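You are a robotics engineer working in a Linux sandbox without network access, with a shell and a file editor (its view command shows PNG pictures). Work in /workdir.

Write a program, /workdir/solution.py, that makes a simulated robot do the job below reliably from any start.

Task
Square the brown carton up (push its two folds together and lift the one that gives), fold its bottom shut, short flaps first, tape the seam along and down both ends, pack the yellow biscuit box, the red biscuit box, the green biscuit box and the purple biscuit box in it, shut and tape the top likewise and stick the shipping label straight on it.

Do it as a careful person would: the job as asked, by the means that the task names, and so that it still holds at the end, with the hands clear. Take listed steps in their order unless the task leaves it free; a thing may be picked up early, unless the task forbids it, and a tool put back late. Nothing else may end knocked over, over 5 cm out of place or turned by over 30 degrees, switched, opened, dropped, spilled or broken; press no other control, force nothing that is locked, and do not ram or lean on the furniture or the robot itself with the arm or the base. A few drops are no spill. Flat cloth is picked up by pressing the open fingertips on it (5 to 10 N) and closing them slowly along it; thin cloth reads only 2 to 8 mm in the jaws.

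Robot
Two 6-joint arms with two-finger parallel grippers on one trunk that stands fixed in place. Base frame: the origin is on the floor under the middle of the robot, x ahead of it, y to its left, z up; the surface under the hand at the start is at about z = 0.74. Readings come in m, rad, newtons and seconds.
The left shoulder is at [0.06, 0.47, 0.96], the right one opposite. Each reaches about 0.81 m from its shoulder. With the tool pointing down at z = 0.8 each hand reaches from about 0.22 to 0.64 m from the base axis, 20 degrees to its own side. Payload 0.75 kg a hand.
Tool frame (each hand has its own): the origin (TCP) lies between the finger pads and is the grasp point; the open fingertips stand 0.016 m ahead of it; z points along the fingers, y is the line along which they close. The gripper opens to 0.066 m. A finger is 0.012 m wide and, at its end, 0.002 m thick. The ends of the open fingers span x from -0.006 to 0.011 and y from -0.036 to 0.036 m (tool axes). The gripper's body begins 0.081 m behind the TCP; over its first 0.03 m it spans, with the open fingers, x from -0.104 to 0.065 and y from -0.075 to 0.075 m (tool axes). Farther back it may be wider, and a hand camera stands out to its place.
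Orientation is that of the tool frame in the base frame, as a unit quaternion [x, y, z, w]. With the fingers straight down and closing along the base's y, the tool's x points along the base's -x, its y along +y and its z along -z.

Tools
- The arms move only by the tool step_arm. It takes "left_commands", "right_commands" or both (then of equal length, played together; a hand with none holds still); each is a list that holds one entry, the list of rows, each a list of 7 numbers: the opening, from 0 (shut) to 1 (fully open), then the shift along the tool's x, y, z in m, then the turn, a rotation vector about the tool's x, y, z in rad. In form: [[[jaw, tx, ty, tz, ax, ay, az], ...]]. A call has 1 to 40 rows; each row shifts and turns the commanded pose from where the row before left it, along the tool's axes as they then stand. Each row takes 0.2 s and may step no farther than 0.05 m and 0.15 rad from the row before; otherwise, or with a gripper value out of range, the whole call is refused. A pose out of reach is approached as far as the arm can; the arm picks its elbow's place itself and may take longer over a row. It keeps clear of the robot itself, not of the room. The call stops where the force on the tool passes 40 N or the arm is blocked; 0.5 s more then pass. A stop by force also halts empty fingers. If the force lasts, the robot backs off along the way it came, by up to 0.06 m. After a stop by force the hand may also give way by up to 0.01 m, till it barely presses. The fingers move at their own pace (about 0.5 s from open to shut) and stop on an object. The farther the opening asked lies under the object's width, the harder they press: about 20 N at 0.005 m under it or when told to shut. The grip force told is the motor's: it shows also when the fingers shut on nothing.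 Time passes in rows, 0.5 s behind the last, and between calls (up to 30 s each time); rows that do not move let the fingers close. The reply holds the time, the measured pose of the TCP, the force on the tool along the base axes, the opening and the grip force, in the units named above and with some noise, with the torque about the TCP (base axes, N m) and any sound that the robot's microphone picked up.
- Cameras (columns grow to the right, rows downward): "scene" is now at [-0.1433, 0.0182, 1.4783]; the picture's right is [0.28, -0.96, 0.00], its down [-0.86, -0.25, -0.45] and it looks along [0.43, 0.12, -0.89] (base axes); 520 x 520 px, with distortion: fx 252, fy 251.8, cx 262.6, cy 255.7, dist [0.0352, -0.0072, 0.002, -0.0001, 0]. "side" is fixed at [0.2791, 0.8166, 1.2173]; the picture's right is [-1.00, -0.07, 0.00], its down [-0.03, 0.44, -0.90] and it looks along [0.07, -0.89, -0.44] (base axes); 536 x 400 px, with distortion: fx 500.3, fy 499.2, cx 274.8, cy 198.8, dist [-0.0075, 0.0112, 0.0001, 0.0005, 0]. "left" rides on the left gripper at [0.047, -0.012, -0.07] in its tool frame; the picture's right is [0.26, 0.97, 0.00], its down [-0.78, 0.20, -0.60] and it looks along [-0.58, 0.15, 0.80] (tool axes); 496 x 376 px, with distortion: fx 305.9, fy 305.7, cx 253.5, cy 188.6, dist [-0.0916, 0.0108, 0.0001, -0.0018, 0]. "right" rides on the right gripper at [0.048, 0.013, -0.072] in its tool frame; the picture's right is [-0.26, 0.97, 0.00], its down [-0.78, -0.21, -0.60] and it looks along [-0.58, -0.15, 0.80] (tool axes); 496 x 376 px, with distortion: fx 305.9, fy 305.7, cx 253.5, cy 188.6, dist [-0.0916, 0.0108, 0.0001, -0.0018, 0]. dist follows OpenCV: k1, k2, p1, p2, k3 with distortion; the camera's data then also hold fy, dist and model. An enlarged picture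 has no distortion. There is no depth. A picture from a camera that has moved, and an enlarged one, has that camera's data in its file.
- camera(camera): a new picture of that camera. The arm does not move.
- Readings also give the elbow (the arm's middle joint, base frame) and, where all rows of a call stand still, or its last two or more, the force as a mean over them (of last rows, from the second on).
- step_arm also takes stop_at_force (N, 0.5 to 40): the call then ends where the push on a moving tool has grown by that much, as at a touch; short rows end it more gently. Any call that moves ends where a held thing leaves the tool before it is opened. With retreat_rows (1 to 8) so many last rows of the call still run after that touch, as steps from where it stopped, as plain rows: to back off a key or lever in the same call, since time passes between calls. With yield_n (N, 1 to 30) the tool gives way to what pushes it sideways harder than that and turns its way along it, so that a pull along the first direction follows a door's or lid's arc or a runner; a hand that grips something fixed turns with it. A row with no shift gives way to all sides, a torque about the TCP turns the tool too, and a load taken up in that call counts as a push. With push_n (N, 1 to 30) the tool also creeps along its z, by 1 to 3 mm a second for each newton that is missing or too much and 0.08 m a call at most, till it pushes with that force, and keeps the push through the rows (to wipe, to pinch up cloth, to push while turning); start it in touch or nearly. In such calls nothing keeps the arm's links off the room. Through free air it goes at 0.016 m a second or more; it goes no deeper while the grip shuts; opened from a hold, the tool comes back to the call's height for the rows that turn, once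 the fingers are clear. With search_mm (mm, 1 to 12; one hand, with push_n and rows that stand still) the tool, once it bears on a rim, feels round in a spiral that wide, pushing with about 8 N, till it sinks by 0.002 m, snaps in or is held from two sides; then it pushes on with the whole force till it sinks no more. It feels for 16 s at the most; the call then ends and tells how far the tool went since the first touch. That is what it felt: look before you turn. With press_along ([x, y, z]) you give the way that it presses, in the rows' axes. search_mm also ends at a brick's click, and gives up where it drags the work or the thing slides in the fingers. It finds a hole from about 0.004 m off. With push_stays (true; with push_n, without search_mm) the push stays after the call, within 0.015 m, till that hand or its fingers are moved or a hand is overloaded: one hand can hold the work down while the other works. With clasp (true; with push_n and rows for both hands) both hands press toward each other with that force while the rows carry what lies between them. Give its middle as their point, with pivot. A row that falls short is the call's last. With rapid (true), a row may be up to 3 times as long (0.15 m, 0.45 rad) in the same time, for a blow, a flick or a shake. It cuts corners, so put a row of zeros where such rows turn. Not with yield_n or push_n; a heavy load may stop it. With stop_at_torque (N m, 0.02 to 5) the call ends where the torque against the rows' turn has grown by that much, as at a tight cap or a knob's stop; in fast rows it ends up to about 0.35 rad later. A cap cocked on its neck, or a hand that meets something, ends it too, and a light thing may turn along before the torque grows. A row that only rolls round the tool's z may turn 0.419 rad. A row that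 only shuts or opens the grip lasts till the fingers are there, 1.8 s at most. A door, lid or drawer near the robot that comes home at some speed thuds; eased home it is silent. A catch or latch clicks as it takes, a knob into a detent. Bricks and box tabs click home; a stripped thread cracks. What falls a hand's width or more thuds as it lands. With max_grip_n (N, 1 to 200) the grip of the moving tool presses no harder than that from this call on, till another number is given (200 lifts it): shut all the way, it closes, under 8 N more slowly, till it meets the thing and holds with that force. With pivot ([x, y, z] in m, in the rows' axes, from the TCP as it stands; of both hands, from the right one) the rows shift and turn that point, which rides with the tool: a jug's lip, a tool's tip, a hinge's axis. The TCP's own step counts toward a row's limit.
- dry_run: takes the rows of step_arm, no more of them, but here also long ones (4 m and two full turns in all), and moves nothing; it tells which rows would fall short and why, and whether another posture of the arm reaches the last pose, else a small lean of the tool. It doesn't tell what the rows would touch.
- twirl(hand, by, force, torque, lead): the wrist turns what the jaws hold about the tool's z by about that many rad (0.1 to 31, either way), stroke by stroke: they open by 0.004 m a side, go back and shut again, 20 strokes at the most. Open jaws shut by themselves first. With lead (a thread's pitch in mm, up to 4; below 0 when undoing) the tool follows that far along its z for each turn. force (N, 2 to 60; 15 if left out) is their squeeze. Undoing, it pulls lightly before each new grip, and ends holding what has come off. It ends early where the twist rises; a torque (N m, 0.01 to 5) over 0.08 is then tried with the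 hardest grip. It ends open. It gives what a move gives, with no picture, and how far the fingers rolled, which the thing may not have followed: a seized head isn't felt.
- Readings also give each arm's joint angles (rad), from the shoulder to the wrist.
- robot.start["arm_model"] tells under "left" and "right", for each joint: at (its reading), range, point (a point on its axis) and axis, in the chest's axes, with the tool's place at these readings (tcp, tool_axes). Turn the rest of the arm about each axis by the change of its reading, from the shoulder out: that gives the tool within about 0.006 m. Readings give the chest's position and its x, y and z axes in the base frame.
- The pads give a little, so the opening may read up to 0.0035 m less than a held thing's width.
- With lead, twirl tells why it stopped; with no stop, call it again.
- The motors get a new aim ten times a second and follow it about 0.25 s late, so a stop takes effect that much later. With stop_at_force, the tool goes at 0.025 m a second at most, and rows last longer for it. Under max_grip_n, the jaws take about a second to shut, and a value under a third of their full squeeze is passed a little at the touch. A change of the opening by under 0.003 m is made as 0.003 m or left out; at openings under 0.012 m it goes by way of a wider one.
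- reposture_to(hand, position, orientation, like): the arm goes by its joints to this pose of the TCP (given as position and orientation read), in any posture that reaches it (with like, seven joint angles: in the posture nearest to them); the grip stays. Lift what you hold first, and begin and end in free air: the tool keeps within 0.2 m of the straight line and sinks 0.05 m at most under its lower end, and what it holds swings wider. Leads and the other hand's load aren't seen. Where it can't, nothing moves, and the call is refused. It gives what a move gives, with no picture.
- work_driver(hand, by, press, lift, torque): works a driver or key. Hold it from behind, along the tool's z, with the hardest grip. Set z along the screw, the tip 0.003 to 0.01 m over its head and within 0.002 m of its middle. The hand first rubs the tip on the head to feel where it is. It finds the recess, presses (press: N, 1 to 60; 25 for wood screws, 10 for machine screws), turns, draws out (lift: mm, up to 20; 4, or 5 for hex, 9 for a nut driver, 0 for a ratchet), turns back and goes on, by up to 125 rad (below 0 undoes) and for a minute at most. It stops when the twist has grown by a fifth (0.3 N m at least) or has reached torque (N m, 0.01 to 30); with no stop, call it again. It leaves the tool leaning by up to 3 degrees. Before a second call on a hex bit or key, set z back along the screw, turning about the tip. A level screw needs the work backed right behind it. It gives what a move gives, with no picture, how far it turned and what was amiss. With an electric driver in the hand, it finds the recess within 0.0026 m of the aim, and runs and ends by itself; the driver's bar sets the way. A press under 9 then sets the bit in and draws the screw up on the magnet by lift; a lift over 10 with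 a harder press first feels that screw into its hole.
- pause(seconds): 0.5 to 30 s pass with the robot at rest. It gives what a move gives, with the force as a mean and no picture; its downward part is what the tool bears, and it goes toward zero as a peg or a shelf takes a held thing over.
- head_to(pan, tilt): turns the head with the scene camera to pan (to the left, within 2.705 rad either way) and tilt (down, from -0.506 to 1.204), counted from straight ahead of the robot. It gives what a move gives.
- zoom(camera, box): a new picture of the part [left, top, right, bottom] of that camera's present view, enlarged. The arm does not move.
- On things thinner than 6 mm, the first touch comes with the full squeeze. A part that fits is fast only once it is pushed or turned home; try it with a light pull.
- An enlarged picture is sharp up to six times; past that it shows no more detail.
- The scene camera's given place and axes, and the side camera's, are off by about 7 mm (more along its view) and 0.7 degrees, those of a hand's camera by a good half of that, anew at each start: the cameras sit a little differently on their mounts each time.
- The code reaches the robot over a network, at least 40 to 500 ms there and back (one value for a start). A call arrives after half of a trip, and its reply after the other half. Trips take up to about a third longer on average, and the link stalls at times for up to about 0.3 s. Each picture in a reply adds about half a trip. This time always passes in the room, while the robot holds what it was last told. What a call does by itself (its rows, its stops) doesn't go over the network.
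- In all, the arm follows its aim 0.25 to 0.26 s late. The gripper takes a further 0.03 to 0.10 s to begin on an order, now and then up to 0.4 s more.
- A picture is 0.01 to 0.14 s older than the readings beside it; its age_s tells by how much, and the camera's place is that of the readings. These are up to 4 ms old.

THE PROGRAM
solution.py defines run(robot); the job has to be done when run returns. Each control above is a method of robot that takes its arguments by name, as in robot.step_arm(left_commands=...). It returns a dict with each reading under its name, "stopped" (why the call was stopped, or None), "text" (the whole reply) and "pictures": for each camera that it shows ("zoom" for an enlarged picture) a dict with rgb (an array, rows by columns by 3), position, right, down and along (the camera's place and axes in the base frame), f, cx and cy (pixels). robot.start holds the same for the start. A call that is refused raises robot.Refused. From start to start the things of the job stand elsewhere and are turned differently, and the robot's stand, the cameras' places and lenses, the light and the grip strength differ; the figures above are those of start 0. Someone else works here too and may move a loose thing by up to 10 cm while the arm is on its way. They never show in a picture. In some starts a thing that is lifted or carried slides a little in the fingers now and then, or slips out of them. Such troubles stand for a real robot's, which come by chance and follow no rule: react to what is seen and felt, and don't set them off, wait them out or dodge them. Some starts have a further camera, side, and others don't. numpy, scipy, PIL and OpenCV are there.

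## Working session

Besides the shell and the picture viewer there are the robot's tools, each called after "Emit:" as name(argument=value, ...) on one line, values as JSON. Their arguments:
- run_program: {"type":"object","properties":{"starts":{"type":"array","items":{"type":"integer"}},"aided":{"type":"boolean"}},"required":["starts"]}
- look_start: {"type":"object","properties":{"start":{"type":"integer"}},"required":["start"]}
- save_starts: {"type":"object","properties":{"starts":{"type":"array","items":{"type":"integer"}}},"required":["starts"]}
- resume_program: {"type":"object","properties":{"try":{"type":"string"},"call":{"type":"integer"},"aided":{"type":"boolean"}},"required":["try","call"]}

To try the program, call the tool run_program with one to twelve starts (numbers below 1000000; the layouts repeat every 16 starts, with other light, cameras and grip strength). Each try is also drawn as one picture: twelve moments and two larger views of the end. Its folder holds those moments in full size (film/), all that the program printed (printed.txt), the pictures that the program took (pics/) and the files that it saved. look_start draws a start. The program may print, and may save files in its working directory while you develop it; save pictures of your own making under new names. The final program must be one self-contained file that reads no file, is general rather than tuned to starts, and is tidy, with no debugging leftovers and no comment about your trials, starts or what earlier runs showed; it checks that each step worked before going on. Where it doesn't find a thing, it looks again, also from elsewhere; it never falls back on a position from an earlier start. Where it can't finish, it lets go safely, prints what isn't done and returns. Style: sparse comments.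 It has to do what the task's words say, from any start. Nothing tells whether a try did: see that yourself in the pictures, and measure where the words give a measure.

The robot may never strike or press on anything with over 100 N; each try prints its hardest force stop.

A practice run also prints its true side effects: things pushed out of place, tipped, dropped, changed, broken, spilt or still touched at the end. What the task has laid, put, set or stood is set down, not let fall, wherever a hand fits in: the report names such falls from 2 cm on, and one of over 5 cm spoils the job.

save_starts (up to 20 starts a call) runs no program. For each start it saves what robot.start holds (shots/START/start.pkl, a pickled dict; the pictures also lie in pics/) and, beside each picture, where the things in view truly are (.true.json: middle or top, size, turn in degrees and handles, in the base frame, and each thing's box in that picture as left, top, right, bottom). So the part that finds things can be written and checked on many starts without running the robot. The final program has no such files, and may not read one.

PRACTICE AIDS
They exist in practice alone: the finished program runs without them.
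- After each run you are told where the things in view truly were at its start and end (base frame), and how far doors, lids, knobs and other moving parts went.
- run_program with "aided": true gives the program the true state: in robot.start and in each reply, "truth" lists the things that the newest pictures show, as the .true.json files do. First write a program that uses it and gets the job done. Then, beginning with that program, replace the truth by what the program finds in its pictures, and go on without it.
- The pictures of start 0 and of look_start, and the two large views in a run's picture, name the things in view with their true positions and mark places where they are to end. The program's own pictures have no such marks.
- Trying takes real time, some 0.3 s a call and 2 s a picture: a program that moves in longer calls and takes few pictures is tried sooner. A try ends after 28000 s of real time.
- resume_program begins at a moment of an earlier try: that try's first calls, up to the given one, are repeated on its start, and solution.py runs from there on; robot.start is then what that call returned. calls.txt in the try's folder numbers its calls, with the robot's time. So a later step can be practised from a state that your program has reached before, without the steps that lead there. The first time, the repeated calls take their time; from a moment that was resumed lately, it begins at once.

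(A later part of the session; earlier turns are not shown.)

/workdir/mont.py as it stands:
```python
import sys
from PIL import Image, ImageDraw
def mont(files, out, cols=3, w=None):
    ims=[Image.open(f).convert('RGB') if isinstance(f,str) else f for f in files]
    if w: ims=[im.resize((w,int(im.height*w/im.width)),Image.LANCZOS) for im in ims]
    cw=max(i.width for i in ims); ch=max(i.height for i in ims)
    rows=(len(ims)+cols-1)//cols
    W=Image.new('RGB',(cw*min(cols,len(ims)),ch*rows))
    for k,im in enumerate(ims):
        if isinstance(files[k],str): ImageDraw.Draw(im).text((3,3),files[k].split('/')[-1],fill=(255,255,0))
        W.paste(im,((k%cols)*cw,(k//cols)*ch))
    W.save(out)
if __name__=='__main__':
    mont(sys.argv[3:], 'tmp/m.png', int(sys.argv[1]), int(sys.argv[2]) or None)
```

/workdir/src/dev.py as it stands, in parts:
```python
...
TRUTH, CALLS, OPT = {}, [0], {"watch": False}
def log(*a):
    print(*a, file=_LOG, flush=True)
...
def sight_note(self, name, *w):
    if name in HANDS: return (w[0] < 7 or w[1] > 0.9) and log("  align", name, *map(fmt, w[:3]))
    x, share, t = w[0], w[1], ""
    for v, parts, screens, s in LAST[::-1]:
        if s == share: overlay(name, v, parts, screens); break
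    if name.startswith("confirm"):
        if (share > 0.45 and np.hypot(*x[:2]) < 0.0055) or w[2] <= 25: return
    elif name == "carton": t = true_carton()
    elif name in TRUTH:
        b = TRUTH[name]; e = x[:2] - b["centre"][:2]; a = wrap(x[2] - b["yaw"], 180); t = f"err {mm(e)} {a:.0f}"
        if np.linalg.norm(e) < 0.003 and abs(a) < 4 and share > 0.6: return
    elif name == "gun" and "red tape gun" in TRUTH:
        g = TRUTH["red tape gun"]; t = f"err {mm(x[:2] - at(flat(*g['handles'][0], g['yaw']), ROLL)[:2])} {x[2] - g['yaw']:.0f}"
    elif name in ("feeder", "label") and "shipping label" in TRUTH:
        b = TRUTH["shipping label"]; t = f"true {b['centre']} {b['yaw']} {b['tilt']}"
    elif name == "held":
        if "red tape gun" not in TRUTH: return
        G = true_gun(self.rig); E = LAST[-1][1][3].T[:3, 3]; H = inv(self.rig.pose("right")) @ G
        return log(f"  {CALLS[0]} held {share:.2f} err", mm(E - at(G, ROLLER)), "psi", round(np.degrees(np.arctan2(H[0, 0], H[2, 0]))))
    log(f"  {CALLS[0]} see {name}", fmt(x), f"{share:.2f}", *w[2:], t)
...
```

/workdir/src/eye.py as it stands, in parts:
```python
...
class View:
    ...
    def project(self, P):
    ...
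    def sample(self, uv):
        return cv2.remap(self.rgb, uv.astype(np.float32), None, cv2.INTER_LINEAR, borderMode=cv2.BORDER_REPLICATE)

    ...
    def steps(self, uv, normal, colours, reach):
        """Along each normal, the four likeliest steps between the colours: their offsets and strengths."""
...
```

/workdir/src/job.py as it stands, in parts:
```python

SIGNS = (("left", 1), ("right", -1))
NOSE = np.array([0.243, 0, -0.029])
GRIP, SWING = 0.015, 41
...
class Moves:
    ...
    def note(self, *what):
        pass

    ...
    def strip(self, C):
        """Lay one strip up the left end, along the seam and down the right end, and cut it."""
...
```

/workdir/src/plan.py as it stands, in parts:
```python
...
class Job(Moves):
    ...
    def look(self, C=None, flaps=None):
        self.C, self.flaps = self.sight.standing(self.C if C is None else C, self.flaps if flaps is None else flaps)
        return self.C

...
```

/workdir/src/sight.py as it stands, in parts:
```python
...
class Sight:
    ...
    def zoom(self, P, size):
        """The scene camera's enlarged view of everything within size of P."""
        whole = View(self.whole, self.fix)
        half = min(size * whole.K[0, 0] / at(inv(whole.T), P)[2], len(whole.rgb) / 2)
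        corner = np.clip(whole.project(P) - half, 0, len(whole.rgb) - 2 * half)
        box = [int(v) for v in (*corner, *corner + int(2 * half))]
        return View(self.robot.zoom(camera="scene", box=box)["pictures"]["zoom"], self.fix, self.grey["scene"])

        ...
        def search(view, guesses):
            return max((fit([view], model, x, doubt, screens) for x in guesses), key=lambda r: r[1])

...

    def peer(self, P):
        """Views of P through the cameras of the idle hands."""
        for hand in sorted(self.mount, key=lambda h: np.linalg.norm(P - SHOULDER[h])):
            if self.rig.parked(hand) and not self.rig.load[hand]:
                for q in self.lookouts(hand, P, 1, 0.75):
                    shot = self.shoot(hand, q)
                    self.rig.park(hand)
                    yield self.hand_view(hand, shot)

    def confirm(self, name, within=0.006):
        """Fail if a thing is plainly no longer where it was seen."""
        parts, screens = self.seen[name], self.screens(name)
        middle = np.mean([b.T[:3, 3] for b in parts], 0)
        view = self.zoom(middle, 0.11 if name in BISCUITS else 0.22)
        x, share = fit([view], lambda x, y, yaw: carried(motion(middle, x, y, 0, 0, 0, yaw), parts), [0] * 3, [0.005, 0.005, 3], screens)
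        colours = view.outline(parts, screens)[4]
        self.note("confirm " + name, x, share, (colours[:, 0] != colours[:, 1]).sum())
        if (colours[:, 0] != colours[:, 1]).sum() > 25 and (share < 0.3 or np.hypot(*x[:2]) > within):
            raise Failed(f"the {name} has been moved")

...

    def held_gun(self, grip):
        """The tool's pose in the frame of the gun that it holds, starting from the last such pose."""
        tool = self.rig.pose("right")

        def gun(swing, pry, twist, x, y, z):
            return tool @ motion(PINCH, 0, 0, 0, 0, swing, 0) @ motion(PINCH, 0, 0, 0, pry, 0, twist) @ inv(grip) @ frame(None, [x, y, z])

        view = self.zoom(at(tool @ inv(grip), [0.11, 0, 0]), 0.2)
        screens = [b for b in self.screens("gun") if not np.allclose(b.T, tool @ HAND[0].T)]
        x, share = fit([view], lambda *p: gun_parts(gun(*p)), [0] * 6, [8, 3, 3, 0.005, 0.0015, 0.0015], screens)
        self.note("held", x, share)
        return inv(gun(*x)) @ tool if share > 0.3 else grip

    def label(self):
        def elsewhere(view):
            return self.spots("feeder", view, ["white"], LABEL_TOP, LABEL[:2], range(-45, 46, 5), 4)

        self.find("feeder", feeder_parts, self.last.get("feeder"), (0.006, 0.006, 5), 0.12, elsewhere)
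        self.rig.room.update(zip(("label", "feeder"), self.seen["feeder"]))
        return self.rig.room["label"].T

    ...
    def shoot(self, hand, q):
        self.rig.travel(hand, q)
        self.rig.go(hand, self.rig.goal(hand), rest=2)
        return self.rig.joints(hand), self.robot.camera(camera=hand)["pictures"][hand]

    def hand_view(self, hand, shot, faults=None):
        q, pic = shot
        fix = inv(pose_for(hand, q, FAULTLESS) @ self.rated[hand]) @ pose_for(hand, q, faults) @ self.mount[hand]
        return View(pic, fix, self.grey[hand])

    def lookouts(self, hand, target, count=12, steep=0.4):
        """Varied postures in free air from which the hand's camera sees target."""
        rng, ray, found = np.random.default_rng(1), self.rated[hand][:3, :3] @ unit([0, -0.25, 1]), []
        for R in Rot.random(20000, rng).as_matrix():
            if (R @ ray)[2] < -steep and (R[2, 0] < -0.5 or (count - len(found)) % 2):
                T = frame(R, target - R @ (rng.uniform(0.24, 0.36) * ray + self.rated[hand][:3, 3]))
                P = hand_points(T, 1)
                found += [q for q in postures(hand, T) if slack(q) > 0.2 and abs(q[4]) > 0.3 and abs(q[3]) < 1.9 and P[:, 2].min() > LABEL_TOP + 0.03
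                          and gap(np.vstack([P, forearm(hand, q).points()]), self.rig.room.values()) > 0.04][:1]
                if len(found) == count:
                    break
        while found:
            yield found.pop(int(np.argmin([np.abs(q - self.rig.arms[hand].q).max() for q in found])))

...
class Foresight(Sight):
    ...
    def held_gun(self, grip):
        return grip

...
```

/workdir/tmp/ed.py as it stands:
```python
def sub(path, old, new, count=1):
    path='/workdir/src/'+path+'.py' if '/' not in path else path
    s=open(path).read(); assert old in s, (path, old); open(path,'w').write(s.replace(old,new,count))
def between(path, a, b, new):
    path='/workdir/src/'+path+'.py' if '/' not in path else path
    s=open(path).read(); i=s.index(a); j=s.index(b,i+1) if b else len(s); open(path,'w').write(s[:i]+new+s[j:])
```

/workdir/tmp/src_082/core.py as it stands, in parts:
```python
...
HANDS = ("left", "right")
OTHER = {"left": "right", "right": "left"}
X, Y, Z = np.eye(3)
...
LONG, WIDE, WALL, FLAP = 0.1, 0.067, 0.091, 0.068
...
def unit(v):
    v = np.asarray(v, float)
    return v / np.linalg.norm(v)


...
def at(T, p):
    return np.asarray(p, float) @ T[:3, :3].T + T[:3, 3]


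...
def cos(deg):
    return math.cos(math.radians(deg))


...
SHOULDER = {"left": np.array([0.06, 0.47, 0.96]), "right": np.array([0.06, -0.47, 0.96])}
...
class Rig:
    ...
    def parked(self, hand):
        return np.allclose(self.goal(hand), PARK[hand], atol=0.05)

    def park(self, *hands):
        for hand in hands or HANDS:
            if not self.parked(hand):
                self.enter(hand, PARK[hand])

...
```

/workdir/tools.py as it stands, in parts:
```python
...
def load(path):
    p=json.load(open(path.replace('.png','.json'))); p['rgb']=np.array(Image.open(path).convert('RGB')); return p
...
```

```bash
cd /workdir && cp -r src tmp/src_085; W=130 ./L 085 "see board\|rated rehearse\|  [0-9]* (.*): lag\|see carton.* 0\.[678][0-9]\|## step.*try 0\|held 0.[5-8]\|poised\|pinched\|slid\|pinned\|swung\|nose\|half\|laid: .*ft90\|laid: .* o 0.0 2\|hanging\|pressed\|clasped\|rolled\|rip\|down:\|packing\|bear\|see gun.*0\.[67]" | sed 's/bt90 ft90 lt90 rt90//'
```

```text
=== 085_start3
  rated square 0.98 [(0.331 0.002 -0) 2 0.06 -0.025 15]
  135 30: lag [-1 -0 -2] [-3 0 -2] o 0.0 65.9 0.321 -0.006 3 th30 
  139 75: lag [3 4 -0] [2 -5 -5] o 0.0 65.9 0.319 -0.048 4 th80 tilt4 z0.816 
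  141 90: lag [3 2 -0] [2 -6 -3] o 0.0 65.9 0.319 -0.062 5 th95 tilt9 z0.826 
  143 105: lag [4 6 -3] [2 -5 -2] o 0.0 65.9 0.320 -0.068 5 th111 tilt16 z0.839 
  146 137: lag [3 -5 12] [-3 -0 -4] o 0.0 65.9 0.320 -0.077 6 th135 tilt32 z0.864 
  150 105: lag [3 2 -0] [0 -2 -1] o 0.0 65.9 0.322 -0.063 6 th108 tilt12 z0.831 
  152 90: lag [1 -1 2] [-1 -1 -2] o 0.0 65.9 0.322 -0.059 5 th91 tilt3 z0.816 
  158 see carton [0.346 -0.0566 1.33 98.9] 0.15 ?
  rated stand 0.84 [(0.290 0.005 0) 35]
  197 short over: lag [-1 6 -8] [-4 -6 -9] o 0.0 0.0 0.294 -0.007 1 th87 lb143 rb141
  217 bent: lag [0 1 -9] [-5 0 -8] o 4.7 5.1 0.351 -0.027 20 th87 bb72 fb74 lb89 rb92
  rated press_and_tack 0.98 [23 0]
   269 heard: snap
   324 heard: snap
  402 bent: lag [-2 2 -13] [-3 -3 -5] o 2.3 2.7 0.276 -0.016 -1 th88  ft-74
!! 475 step_arm stopped in row 6 (right hand): the held thing left the tool; the commanded pose is now the measured  
!! TROUBLE 475 stopped in row 6 (right hand): the held thing left the tool; the commanded pose is now the measured one ['pack', 'p
  539 short over: lag [-6 9 -13] [-2 -13 -11] o 0.0 0.0 0.277 -0.014 -1 th88  lt134 rt135
  rated long_flaps 0.81 [(0.278 -0.014 -1) 48.3 (0.370 -0.045 36) (0.370 -0.045 36)]
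  559 bent: lag [-1 1 -9] [-7 3 -7] o 4.7 5.1 0.373 -0.047 34 th90  bt73 ft73 lt93 rt89
   613 heard: snap
   673 heard: snap
  698 peeled: lag [0 -1 -7] [3 -1 -5] o 0.0 52.6 0.373 -0.045 34 th90 ft90 lt90
  702 see label [0.00344 -0.00234 -0.298] 0.83 true [0.352, -0.071, 0.875] -146.0 32
## end 728 ? real=1058
=== 085_start7
  16 see yellow [0.494 0.0137 103 2] 0.38 err [-20 -5] 89
!! TROUBLE 16 the yellow was not found ['prepare', 'survey', 'biscuit', 'find']
## step 0 finding the things try 1 call 24 t=30 real=22
  167 30: lag [0 0 -2] [-1 1 0] o 0.0 65.9 0.332 -0.021 0 th30 
  171 75: lag [-0 0 -2] [0 -2 -2] o 0.0 65.9 0.327 -0.077 3 th78 tilt4 z0.816 
  173 90: lag [3 2 -2] [0 -6 -2] o 0.0 65.9 0.325 -0.103 4 th95 tilt9 z0.827 
  175 105: lag [4 5 -1] [1 -4 -2] o 0.0 65.9 0.326 -0.107 4 th110 tilt16 z0.839 
  178 137: lag [5 -2 10] [-4 1 -4] o 0.0 65.9 0.328 -0.118 3 th135 tilt33 z0.865 
  182 105: lag [4 -0 2] [2 -4 -1] o 0.0 65.5 0.329 -0.102 4 th108 tilt11 z0.829 
  184 90: lag [1 -3 4] [1 -3 -1] o 0.0 65.5 0.329 -0.099 4 th90 
  rated stand 0.86 [(0.290 -0.010 0) 35]
  227 short over: lag [-2 8 -6] [-4 -6 -9] o 0.0 0.0 0.292 0.005 3 th87 lb143 rb141
  248 bent: lag [-0 1 -10] [-5 2 -9] o 4.7 4.7 0.351 -0.025 19 th87 bb74 fb73 lb93 rb89
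  rated press_and_tack 0.98 [23 0]
   304 heard: snap
  323 held 0.46 err [-2 2 -2] psi 41
   355 heard: snap
  434 bent: lag [-4 -1 -8] [1 -3 -4] o 2.7 2.3 0.278 -0.015 -1 th87  ft-74
  547 short over: lag [-5 10 -12] [-5 -10 -14] o 0.0 0.0 0.279 -0.009 -1 th87  ft-40 lt134 rt134
  568 bent: lag [0 2 -9] [-8 3 -9] o 4.3 4.7 0.372 -0.032 30 th90 bt74 ft74 lt92 rt89
   626 heard: snap
   679 heard: snap
!! 702 step_arm stopped in row 2 (left hand): the force on the tool passed its limit at 43 N (the readings are from  
!! TROUBLE 702 stopped in row 2 (left hand): the force on the tool passed its limit at 43 N (the readings are from after the  ['st
## step 10 sticking the label on try 1 call 710 t=1482 real=1047
  721 peeled: lag [11 -0 5] [2 3 -2] o 0.4 52.6 0.368 -0.058 28 th90 bt90 ft90 lt90
  727 see label [-0.00322 -0.00374 -1.05] 0.82 true [0.337, -0.076, 0.873] -153.0 32
## end 753 ? real=1102
=== 085_start9
  18 see red [0.588 0.00205 96.7 0] 0.95 err [3 0] -0
  20 see green [0.581 -0.109 19 0] 0.90 err [3 -0] -0
  22 see purple [0.594 -0.204 177 0] 0.69 err [3 -1] -0
  105 see red [0.588 0.00205 96.7 0] 0.95 err [3 0] -0
  106 see green [0.581 -0.109 19 0] 0.90 err [3 -0] -0
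  107 see purple [0.594 -0.204 177 0] 0.68 err [3 -1] 0
  133 30: lag [-1 -1 -0] [-0 2 1] o 0.0 66.0 0.337 -0.040 -3 th30 
  137 75: lag [1 -1 1] [-1 1 -2] o 0.0 66.0 0.334 -0.077 -2 th77 tilt4 z0.815 
  139 90: lag [3 2 1] [1 -3 -2] o 0.0 66.0 0.331 -0.097 -3 th95 tilt9 z0.827 
  141 105: lag [5 5 -2] [3 -3 -2] o 0.0 66.0 0.329 -0.101 -2 th111 tilt17 z0.840 
  144 137: lag [1 -6 12] [-1 3 -2] o 0.0 66.0 0.332 -0.111 -4 th135 tilt32 z0.863 
  148 105: lag [6 -1 4] [2 -1 -0] o 0.0 65.8 0.329 -0.101 -3 th105 tilt6 z0.821 
  150 90: lag [2 -4 5] [1 -2 -1] o 0.0 65.5 0.329 -0.101 -3 th92 
  rated stand 0.94 [(0.290 -0.025 0) 35]
  192 short over: lag [-1 7 -9] [-2 -7 -7] o 0.0 0.0 0.294 -0.020 1 th88 lb142 rb142
  212 bent: lag [-1 3 -9] [-6 1 -10] o 4.3 4.6 0.352 -0.027 19 th88 bb73 fb72 lb92 rb93
   268 heard: snap
   323 heard: snap
  403 bent: lag [-5 -1 -10] [1 -2 -3] o 2.4 2.4 0.278 -0.013 1 th89  ft-75
  416 see red [0.588 0.00205 96.7 0] 0.95 err [3 0] -0
  417 see green [0.581 -0.109 19 0] 0.83 err [3 -0] -0
  418 see purple [0.594 -0.204 177 0] 0.68 err [3 -1] -0
  438 see yellow [0.449 0.117 163 0] 0.00 err [4 -86] 4
  441 see red [0.588 0.00205 96.8 0] 0.95 err [3 0] -0
  442 see green [0.581 -0.109 19 0] 0.83 err [3 -0] -0
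  443 see purple [0.594 -0.204 177 0] 0.68 err [3 -1] 0
  465 see red [0.588 0.00205 96.7 0] 0.95 err [3 0] -0
  466 see purple [0.594 -0.204 177 0] 0.71 err [3 -1] -0
  487 see red [0.588 0.00205 96.7 0] 0.95 err [3 0] -0
  488 see purple [0.594 -0.204 177 0] 0.71 err [3 -1] -0
  508 see red [0.588 0.00206 96.7 0] 0.95 err [3 0] -0
  509 see red [0.588 0.00205 96.7 0] 0.95 err [3 0] -0
  aside red left 0.56 0.04 0
  527 see red [0.558 0.0313 -5.96 0] 0.64 err [3 -1] 0
  529 see red [0.558 0.0315 -5.93 0] 0.65 err [3 -1] 0
  555 short over: lag [-5 9 -13] [-5 -10 -12] o 0.0 0.0 0.280 -0.008 1 th89  ft-40 lt134 rt134
  577 bent: lag [-3 2 -9] [-7 4 -9] o 4.3 4.3 0.372 -0.033 28 th90 bt73 ft74 lt95 rt90
   628 heard: snap
   685 heard: snap
  710 peeled: lag [1 -3 -1] [2 -1 -5] o 0.0 52.8 ?
  716 see label [0.00207 0.00426 0.335] 0.81 true [0.345, -0.047, 0.874] -151.0 33
## end 741 ? real=1008
```

```bash
cd /workdir && python3 mont.py 3 400 $(for s in 7 3 9; do ls runs/085_start$s/v*_end.jpg; done)
```

```text
(no output)
```

View /workdir/tmp/m.png

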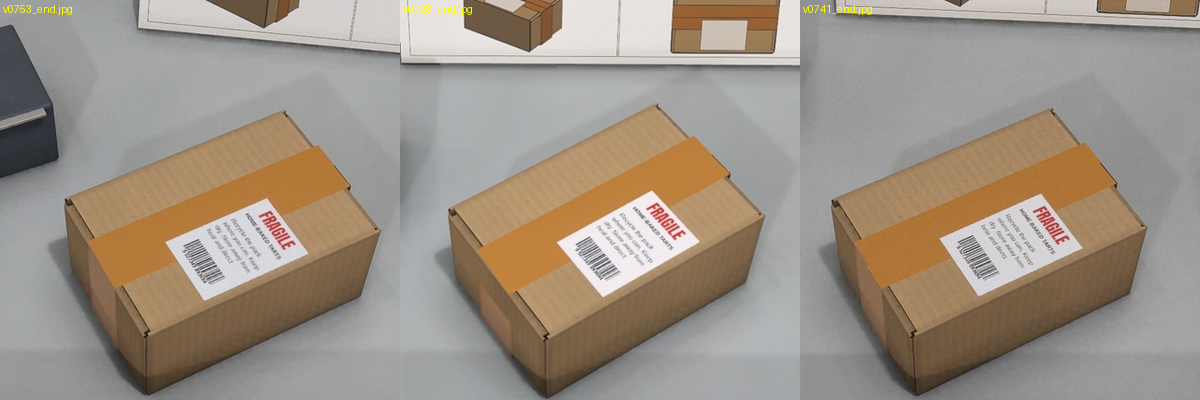

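```bash
cd /workdir && ls runs/085_start3/film | tr '\n' ' '; python3 - <<'EOF'
from PIL import Image, ImageEnhance
import glob
ims=[]
for s in (7,3,9):
    im=Image.open(glob.glob(f'runs/085_start{s}/v*_end.jpg')[0]); ims.append(ImageEnhance.Brightness(im.crop((40,240,240,520)).resize((300,420),Image.LANCZOS)).enhance(1.6))
f=Image.open('runs/085_start3/film.png'); print(f.size)
W=Image.new('RGB',(900,420)); [W.paste(i,(300*k,0)) for k,i in enumerate(ims)]; W.save('tmp/m.png')
EOF
grep -A22 "^  6[3-4][0-9] poised (0.135" runs/085_start3/log.txt | sed 's/bt90 ft90 lt90 rt90//; s/ o 0.0 2[0-9.]*//' | grep -v held | cut -c1-130 | head -9;  grep -A12 "^  6[3-6][0-9] poised (0.135" runs/085_start9/log.txt | sed 's/bt90 ft90 lt90 rt90//; s/ o 0.0 2[0-9.]*//' | grep -v held | cut -c1-130 | head -7
```

```text
00_0s.png 01_33s.png 02_75s.png 03_110s.png 04_199s.png 05_281s.png 06_479s.png 07_660s.png 08_860s.png 09_1009s.png 10_1193s.png 11_1377s.png (1280, 1000)
  637 poised (0.135, -0.038, -8): lag [-4 1 -7] [-0 -0 1] 0.373 -0.046 34 th90  roller [-2 136 -36] lean -8
   639 heard: rip
  639 (0.06, -0.038, 3): lag [-4 1 -7] [17 -8 2] 0.373 -0.046 34 th90  roller [-7 115 -43] lean -7
  641 (0.06, -0.004, 3): lag [-4 1 -7] [17 -10 6] 0.373 -0.046 34 th90  roller [-9 114 -12] lean -6
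  646 poised (0.1, 0.035, -8): lag [-4 1 -7] [-0 -0 1] 0.373 -0.046 34 th90  roller [-4 100 37] lean -8
   648 heard: snap, rip
  648 (0.088, 0.012, -4): lag [-4 1 -7] [1 -1 2] 0.373 -0.046 34 th90  roller [-2 83 14] lean -2
   650 heard: rip, rip, rip, rip
  650 (-0.09, 0.012, -10): lag [-4 1 -7] [1 -0 1] 0.373 -0.046 34 th90  roller [-3 -90 14] lean -10
  653 poised (0.135, -0.038, -8): lag [-2 2 -5] [1 -0 0] 0.369 -0.032 28 th90  roller [2 136 -37] lean -8
   655 heard: rip
  655 (0.06, -0.038, 3): lag [-2 2 -5] [19 -12 -1] 0.369 -0.032 28 th90  roller [-3 115 -41] lean -6
   657 heard: rip
  657 (0.06, -0.004, 3): lag [-2 2 -5] [19 -12 -2] 0.369 -0.032 28 th90  roller [-3 116 -6] lean -6
  661 poised (0.1, 0.035, -8): lag [-2 2 -5] [1 -0 1] 0.369 -0.032 28 th90  roller [-2 103 36] lean -9
   663 heard: rip
```

View /workdir/tmp/m.png

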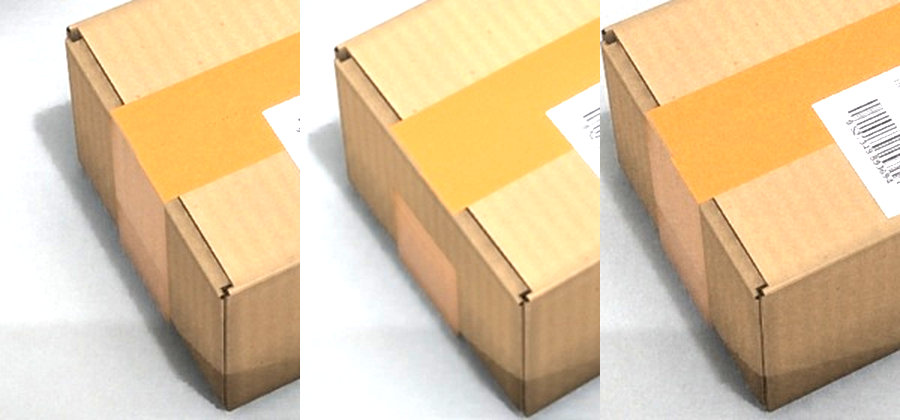

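```bash
cd /workdir; for s in 3 7 9; do echo "== $s"; python3 - <<EOF
import re
out=[];snd=''
for l in open('runs/085_start$s/log.txt'):
    if 'heard' in l: snd=l.split('heard: ')[1].strip().replace(', ','+')
    m=re.search(r'^\s+\d+ (\(0.06, |bear|\((np.float64\()?-0.1[01]\d*\)?, -0.027|\(0.088, 0.012|\(-0.09, ).*roller \[(.*)\]',l)
    if m: out.append(('\n' if '0.06, -0.038' in l else '')+f"[{m[3]}]{snd}")
    if 'roller' in l: snd=''
print(*out)
EOF
done
```

```text
== 3

[-4 115 -37]rip [-4 114 0]rip [-5 87 14]rip [-7 -92 14]rip+rip+rip+rip [7 -117 -22]rip [7 -117 -25]rip [8 -116 -49]rip 
[-7 115 -43]rip [-9 114 -12] [-2 83 14]snap+rip [-3 -90 14]rip+rip+rip+rip [7 -116 -22]rip [9 -116 -24]rip [11 -117 -45]rip+snap+rip
== 7

[-6 116 -41]rip [-6 116 -9]rip [-2 86 14]rip [-7 -88 14]rip+rip+rip+rip [1 -116 -8]rip [4 -117 -34]rip 
[-1 114 -38]rip [-4 116 -1]rip [-1 83 14]rip [-5 -89 15]rip+rip+rip+rip [-2 -116 -15]rip [-2 -115 -13] [-1 -115 -35]rip
== 9

[-4 115 -43]rip [-3 115 -8]rip [3 85 14]rip [-3 -91 14]rip+rip+rip+rip [-0 -116 -13]rip [1 -116 -17] [4 -117 -41]rip 
[-3 115 -41]rip [-3 116 -6]rip [-3 89 14]rip [-5 -86 15]rip+rip+rip+rip [-1 -116 -11]rip [2 -116 -33]rip
```

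```bash
cd /workdir && cat > tmp/e1.py <<'EOF'
exec(open('tmp/ed.py').read())
sub('job','SIGNS = (("left", 1), ("right", -1))\n','')
sub('core','OTHER = {','SIGNS = (("left", 1), ("right", -1))\nOTHER = {')
sub('sight','def lookouts(self, hand, target, count=12, steep=0.4):\n        """Varied postures in free air from which the hand\'s camera sees target."""',
 'def lookouts(self, hand, target, count=12, toward=-Z, within=66):\n        """Varied postures in free air from which the hand\'s camera sees target, looking roughly in one direction."""')
sub('sight','if (R @ ray)[2] < -steep and','if R @ ray @ toward > cos(within) and')
between('sight','    def peer','    def confirm','''    def glance(self, hand, P, toward=-Z, within=40):
        """A view of P through an idle hand's camera, if it can get there."""
        for q in self.lookouts(hand, P, 1, toward, within):
            shot = self.shoot(hand, q)
            self.rig.park(hand)
            yield self.hand_view(hand, shot)

    def peer(self, P):
        for hand in sorted(self.mount, key=lambda h: np.linalg.norm(P - SHOULDER[h])):
            if self.rig.parked(hand) and not self.rig.load[hand]:
                yield from self.glance(hand, P)

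''')
sub('sight','    def label(self):','''    def untaped(self, C):
        """Which of the seam and its two ends show bare card; tape is much less blue."""
        def bare(view, line):
            rgb = view.sample(view.project(at(C, np.array(line)[:, None] + np.outer([-0.014, -0.007, 0.007, 0.014, -0.05, -0.04, 0.04, 0.05], X))))
            lane, beside = np.median((rgb[..., 2] / (rgb[..., 0] + 0.01)).reshape(-1, 2, 4), 2).T
            self.note("tape", view, at(C, line), lane / beside)
            return (lane > 0.8 * beside).any()

        gaps = ["seam"] * int(bare(self.zoom(C[:3, 3], 0.14), [[0, y, 0.003] for y in steps(-0.09, 0.09, 0.01)]))
        for hand, s in SIGNS:
            wall = [[0, s * (LONG + 0.003), z] for z in steps(-0.03, -0.01, 0.005)]
            gaps += [f"{hand} end" for view in self.glance(hand, at(C, wall[0]), unit(-s * C[:3, 1] - 0.6 * Z), 22) if bare(view, wall)]
        return gaps

    def label(self):''')
sub('sight','''    def held_gun(self, grip):
        return grip
''','''    def held_gun(self, grip):
        return grip

    def untaped(self, C):
        return []
''')
sub('dev','''    x, share, t = w[0], w[1], ""
''','''    if name == "tape":
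        im = np.clip(w[0].rgb * 150, 0, 255).astype(np.uint8).copy()
        for u, v in w[0].project(w[1]): cv2.circle(im, (int(round(u)), int(round(v))), 1, (0, 255, 255), -1)
        cv2.imwrite(f"v{CALLS[0]:04d}_tape.jpg", im[..., ::-1])
        return log(f"  {CALLS[0]} tape", *(["%.2f" % v for v in w[2]] if w[2].max() > 0.7 else ["ok %.2f" % w[2].max()]))
    x, share, t = w[0], w[1], ""
''')
EOF
python3 tmp/e1.py; cat > src/exp.py <<'EOF'
def look_tape(job, n):
    log(job.sight.untaped(job.look()))
EOF
EXP=1 ./B 'cp="085_start3/cp10.pkl", main=look_tape'; grep "## step" runs/085_start3/log.txt | tail -4; grep "bear\|-0.027, -80" runs/085_start[37]/log.txt | sed 's/bt90 ft90 lt90 rt90//; s/runs.085_//; s/.log.txt//; s/np.float64([^)]*)//' | cut -c1-140
```

```text
## step 7 packing the boxes try 1 call 483 t=878 real=655
## step 8 folding the top try 0 call 529 t=961 real=704
## step 9 taping the top try 0 call 568 t=1150 real=871
## step 10 sticking the label on try 0 call 689 t=1312 real=1013
start3:  317 bear -0.115: lag [-3 1 -7] [3 -6 -1] o 0.0 22.6 0.316 -0.031 30 th88  roller [7 -117 -22] lean -75
start3:  319 bear -0.108: lag [-3 1 -7] [1 -2 -3] o 0.0 22.6 0.315 -0.031 30 th88  roller [7 -117 -25] lean -74
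start3:  321 (, -0.027, -80): lag [-3 1 -7] [-0 -2 2] o 0.0 23.0 0.315 -0.031 30 th88  roller [8 -116 -49] lean -75
start3:  666 bear -0.115: lag [-4 1 -7] [2 -6 0] o 0.0 22.6 0.373 -0.046 34 th90  roller [7 -116 -22] lean -76
start3:  668 bear -0.109: lag [-4 2 -7] [-1 -1 -1] o 0.0 22.6 0.373 -0.046 34 th90  roller [9 -116 -24] lean -75
start3:  670 (, -0.027, -80): lag [-4 2 -7] [-1 -2 -3] o 0.0 23.0 0.373 -0.046 34 th90  roller [11 -117 -45] lean -75
start7:  350 bear -0.115: lag [-6 2 -6] [1 -1 -4] o 0.0 21.8 0.318 -0.029 30 th87  ft4 roller [1 -116 -8] lean -78
start7:  352 (-0.115, -0.027, -80): lag [-6 2 -6] [1 -3 -3] o 0.0 21.8 0.318 -0.029 30 th87  ft4 roller [4 -117 -34] lean -77
start7:  672 bear -0.115: lag [-5 1 -6] [1 -4 -1] o 0.0 21.8 0.370 -0.030 30 th90  roller [-2 -116 -15] lean -77
start7:  674 bear -0.111: lag [-6 1 -6] [-1 -1 -2] o 0.0 21.8 0.370 -0.030 30 th90  roller [-2 -115 -13] lean -78
start7:  676 (, -0.027, -80): lag [-6 1 -7] [-1 -2 -3] o 0.0 21.8 0.370 -0.030 30 th90  roller [-1 -115 -35] lean -77
```

Emit:
resume_program(try="085_start3", call=689, aided=true)

```text
start 3: the program ran to its end; ended at 1340 s after 11 calls; force stops 0; side effects: none; picture: runs/086_start3/film.png
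truly, at the start (base frame, m): brown carton middle [0.33, 0.002, 0.742], turned -90.0 degrees; yellow biscuit box middle [0.529, 0.051, 0.756], turned -179.0 degrees; brown carton inside top [0.29, 0.002, 0.811], turned -90.0 degrees; red biscuit box middle [0.515, -0.021, 0.756], turned -1.0 degrees; green biscuit box middle [0.515, -0.105, 0.756], turned 1.0 degrees; purple biscuit box middle [0.541, -0.204, 0.756], turned 139.0 degrees; shipping label middle [0.433, 0.2, 0.815], turned -90.0 degrees; brown carton back wall middle [0.33, -0.132, 0.75], turned to 178.0 degrees (shut 90.0, open 0.0); brown carton right wall middle [0.33, -0.165, 0.744], turned to 2.0 degrees (shut 90.0, open 0.0); brown carton back bottom flap middle [0.25, -0.132, 0.75], turned to 0.0 degrees (shut 90.0, open 0.0); brown carton back top flap middle [0.41, -0.132, 0.75], turned to 0.0 degrees (shut 90.0, open 0.0); brown carton right bottom flap middle [0.254, -0.165, 0.744], turned to -0.0 degrees (shut 90.0, open 0.0); brown carton right top flap middle [0.406, -0.165, 0.744], turned to -0.0 degrees (shut 90.0, open 0.0); brown carton left bottom flap middle [0.254, 0.035, 0.748], turned to 0.0 degrees (shut 90.0, open 0.0); brown carton front bottom flap middle [0.25, 0.002, 0.742], turned to 0.0 degrees (shut 90.0, open 0.0); red tape gun middle [0.383, -0.327, 0.769], turned 0.0 degrees
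truly, at the end (base frame, m): brown carton middle [0.431, -0.007, 0.787], turned -56.0 degrees; yellow biscuit box middle [0.351, 0.024, 0.764], turned -144.0 degrees; brown carton inside top [0.373, -0.046, 0.748], turned -56.0 degrees; red biscuit box middle [0.386, -0.034, 0.793], turned 33.0 degrees; green biscuit box middle [0.387, -0.027, 0.76], turned 33.0 degrees; purple biscuit box middle [0.425, -0.086, 0.764], turned 28.0 degrees; shipping label middle [0.433, 0.2, 0.815], turned -90.0 degrees; cashew cookie middle [0.283, 0.453, 0.759], turned -90.0 degrees; tiffin handle middle [0.32, 0.595, 0.769], turned -90.0 degrees; baked pineapple tart middle [0.341, 0.453, 0.759], turned 51.0 degrees; black thumb nut middle [0.25, 0.563, 0.749], turned -90.0 degrees; baked pineapple tart middle [0.283, 0.395, 0.759], turned 4.0 degrees; chocolate tart middle [0.341, 0.395, 0.759], turned -43.0 degrees; chocolate tart middle [0.399, 0.453, 0.759], turned 4.0 degrees; chocolate tart middle [0.283, 0.337, 0.759], turned -90.0 degrees; chocolate tart middle [0.399, 0.395, 0.759], turned 51.0 degrees
truly, parts that move: brown carton back wall turns from 90 (shut) to 0 (open) degrees: 178 at the start, 45 to 178 on the way, 89.8 at the end; brown carton right wall turns from 90 (shut) to 0 (open) degrees: 2 at the start, 2 to 135 on the way, 90.2 at the end; brown carton back bottom flap turns from 90 (shut) to 0 (open) degrees: 0 at the start, -1.1 to 90.4 on the way, 90.1 at the end; brown carton back top flap turns from 90 (shut) to 0 (open) degrees: 0 at the start, -0.4 to 90.4 on the way, 90.3 at the end; brown carton right bottom flap turns from 90 (shut) to 0 (open) degrees: -0 at the start, -0.3 to 141.4 on the way, 89.7 at the end; brown carton right top flap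 turns from 90 (shut) to 0 (open) degrees: -0 at the start, -1.2 to 134.8 on the way, 90 at the end; brown carton left bottom flap turns from 90 (shut) to 0 (open) degrees: 0 at the start, 0 to 142.7 on the way, 89.7 at the end; brown carton front bottom flap turns from 90 (shut) to 0 (open) degrees: 0 at the start, -0.9 to 90.4 on the way, 90.1 at the end
```

```bash
cd /workdir && cat runs/086_start3/log.txt 2>/dev/null | tail -40; ls runs/086_start3; wc -l src/*.py; cat B
```

```text
  690 see carton [0.373 -0.0449 34.1 90.1 82.7 91.5 85.7 90] 0.74 ?
  691 tape ok 0.54
  695 tape 0.82 0.79 0.78 0.78 0.78
  699 tape ok 0.60
['left end']
## end 700 ? real=701
calls.txt
film
film.png
log.txt
pics
printed.txt
solution.py
v0690_carton.jpg
v0691_tape.jpg
v0695_tape.jpg
v0699_tape.jpg
v0700_end.jpg
   391 src/core.py
   136 src/dev.py
     2 src/exp.py
   162 src/eye.py
   587 src/job.py
   308 src/plan.py
   212 src/room.py
   366 src/sight.py
  2164 total
#!/bin/bash
# ./B 'dict(...)' : build the practice program with these options; src/exp.py is appended if EXP=1
cd /workdir; cat src/core.py src/room.py src/eye.py src/sight.py src/job.py src/plan.py src/dev.py $([ -n "$EXP" ] && echo src/exp.py) > solution.py
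echo "OPTIONS = dict($1)" >> solution.py; python3 -m pyflakes solution.py 2>/dev/null | grep -v "imported but\|redefinition"; python3 -c "import ast;ast.parse(open('solution.py').read())"
```

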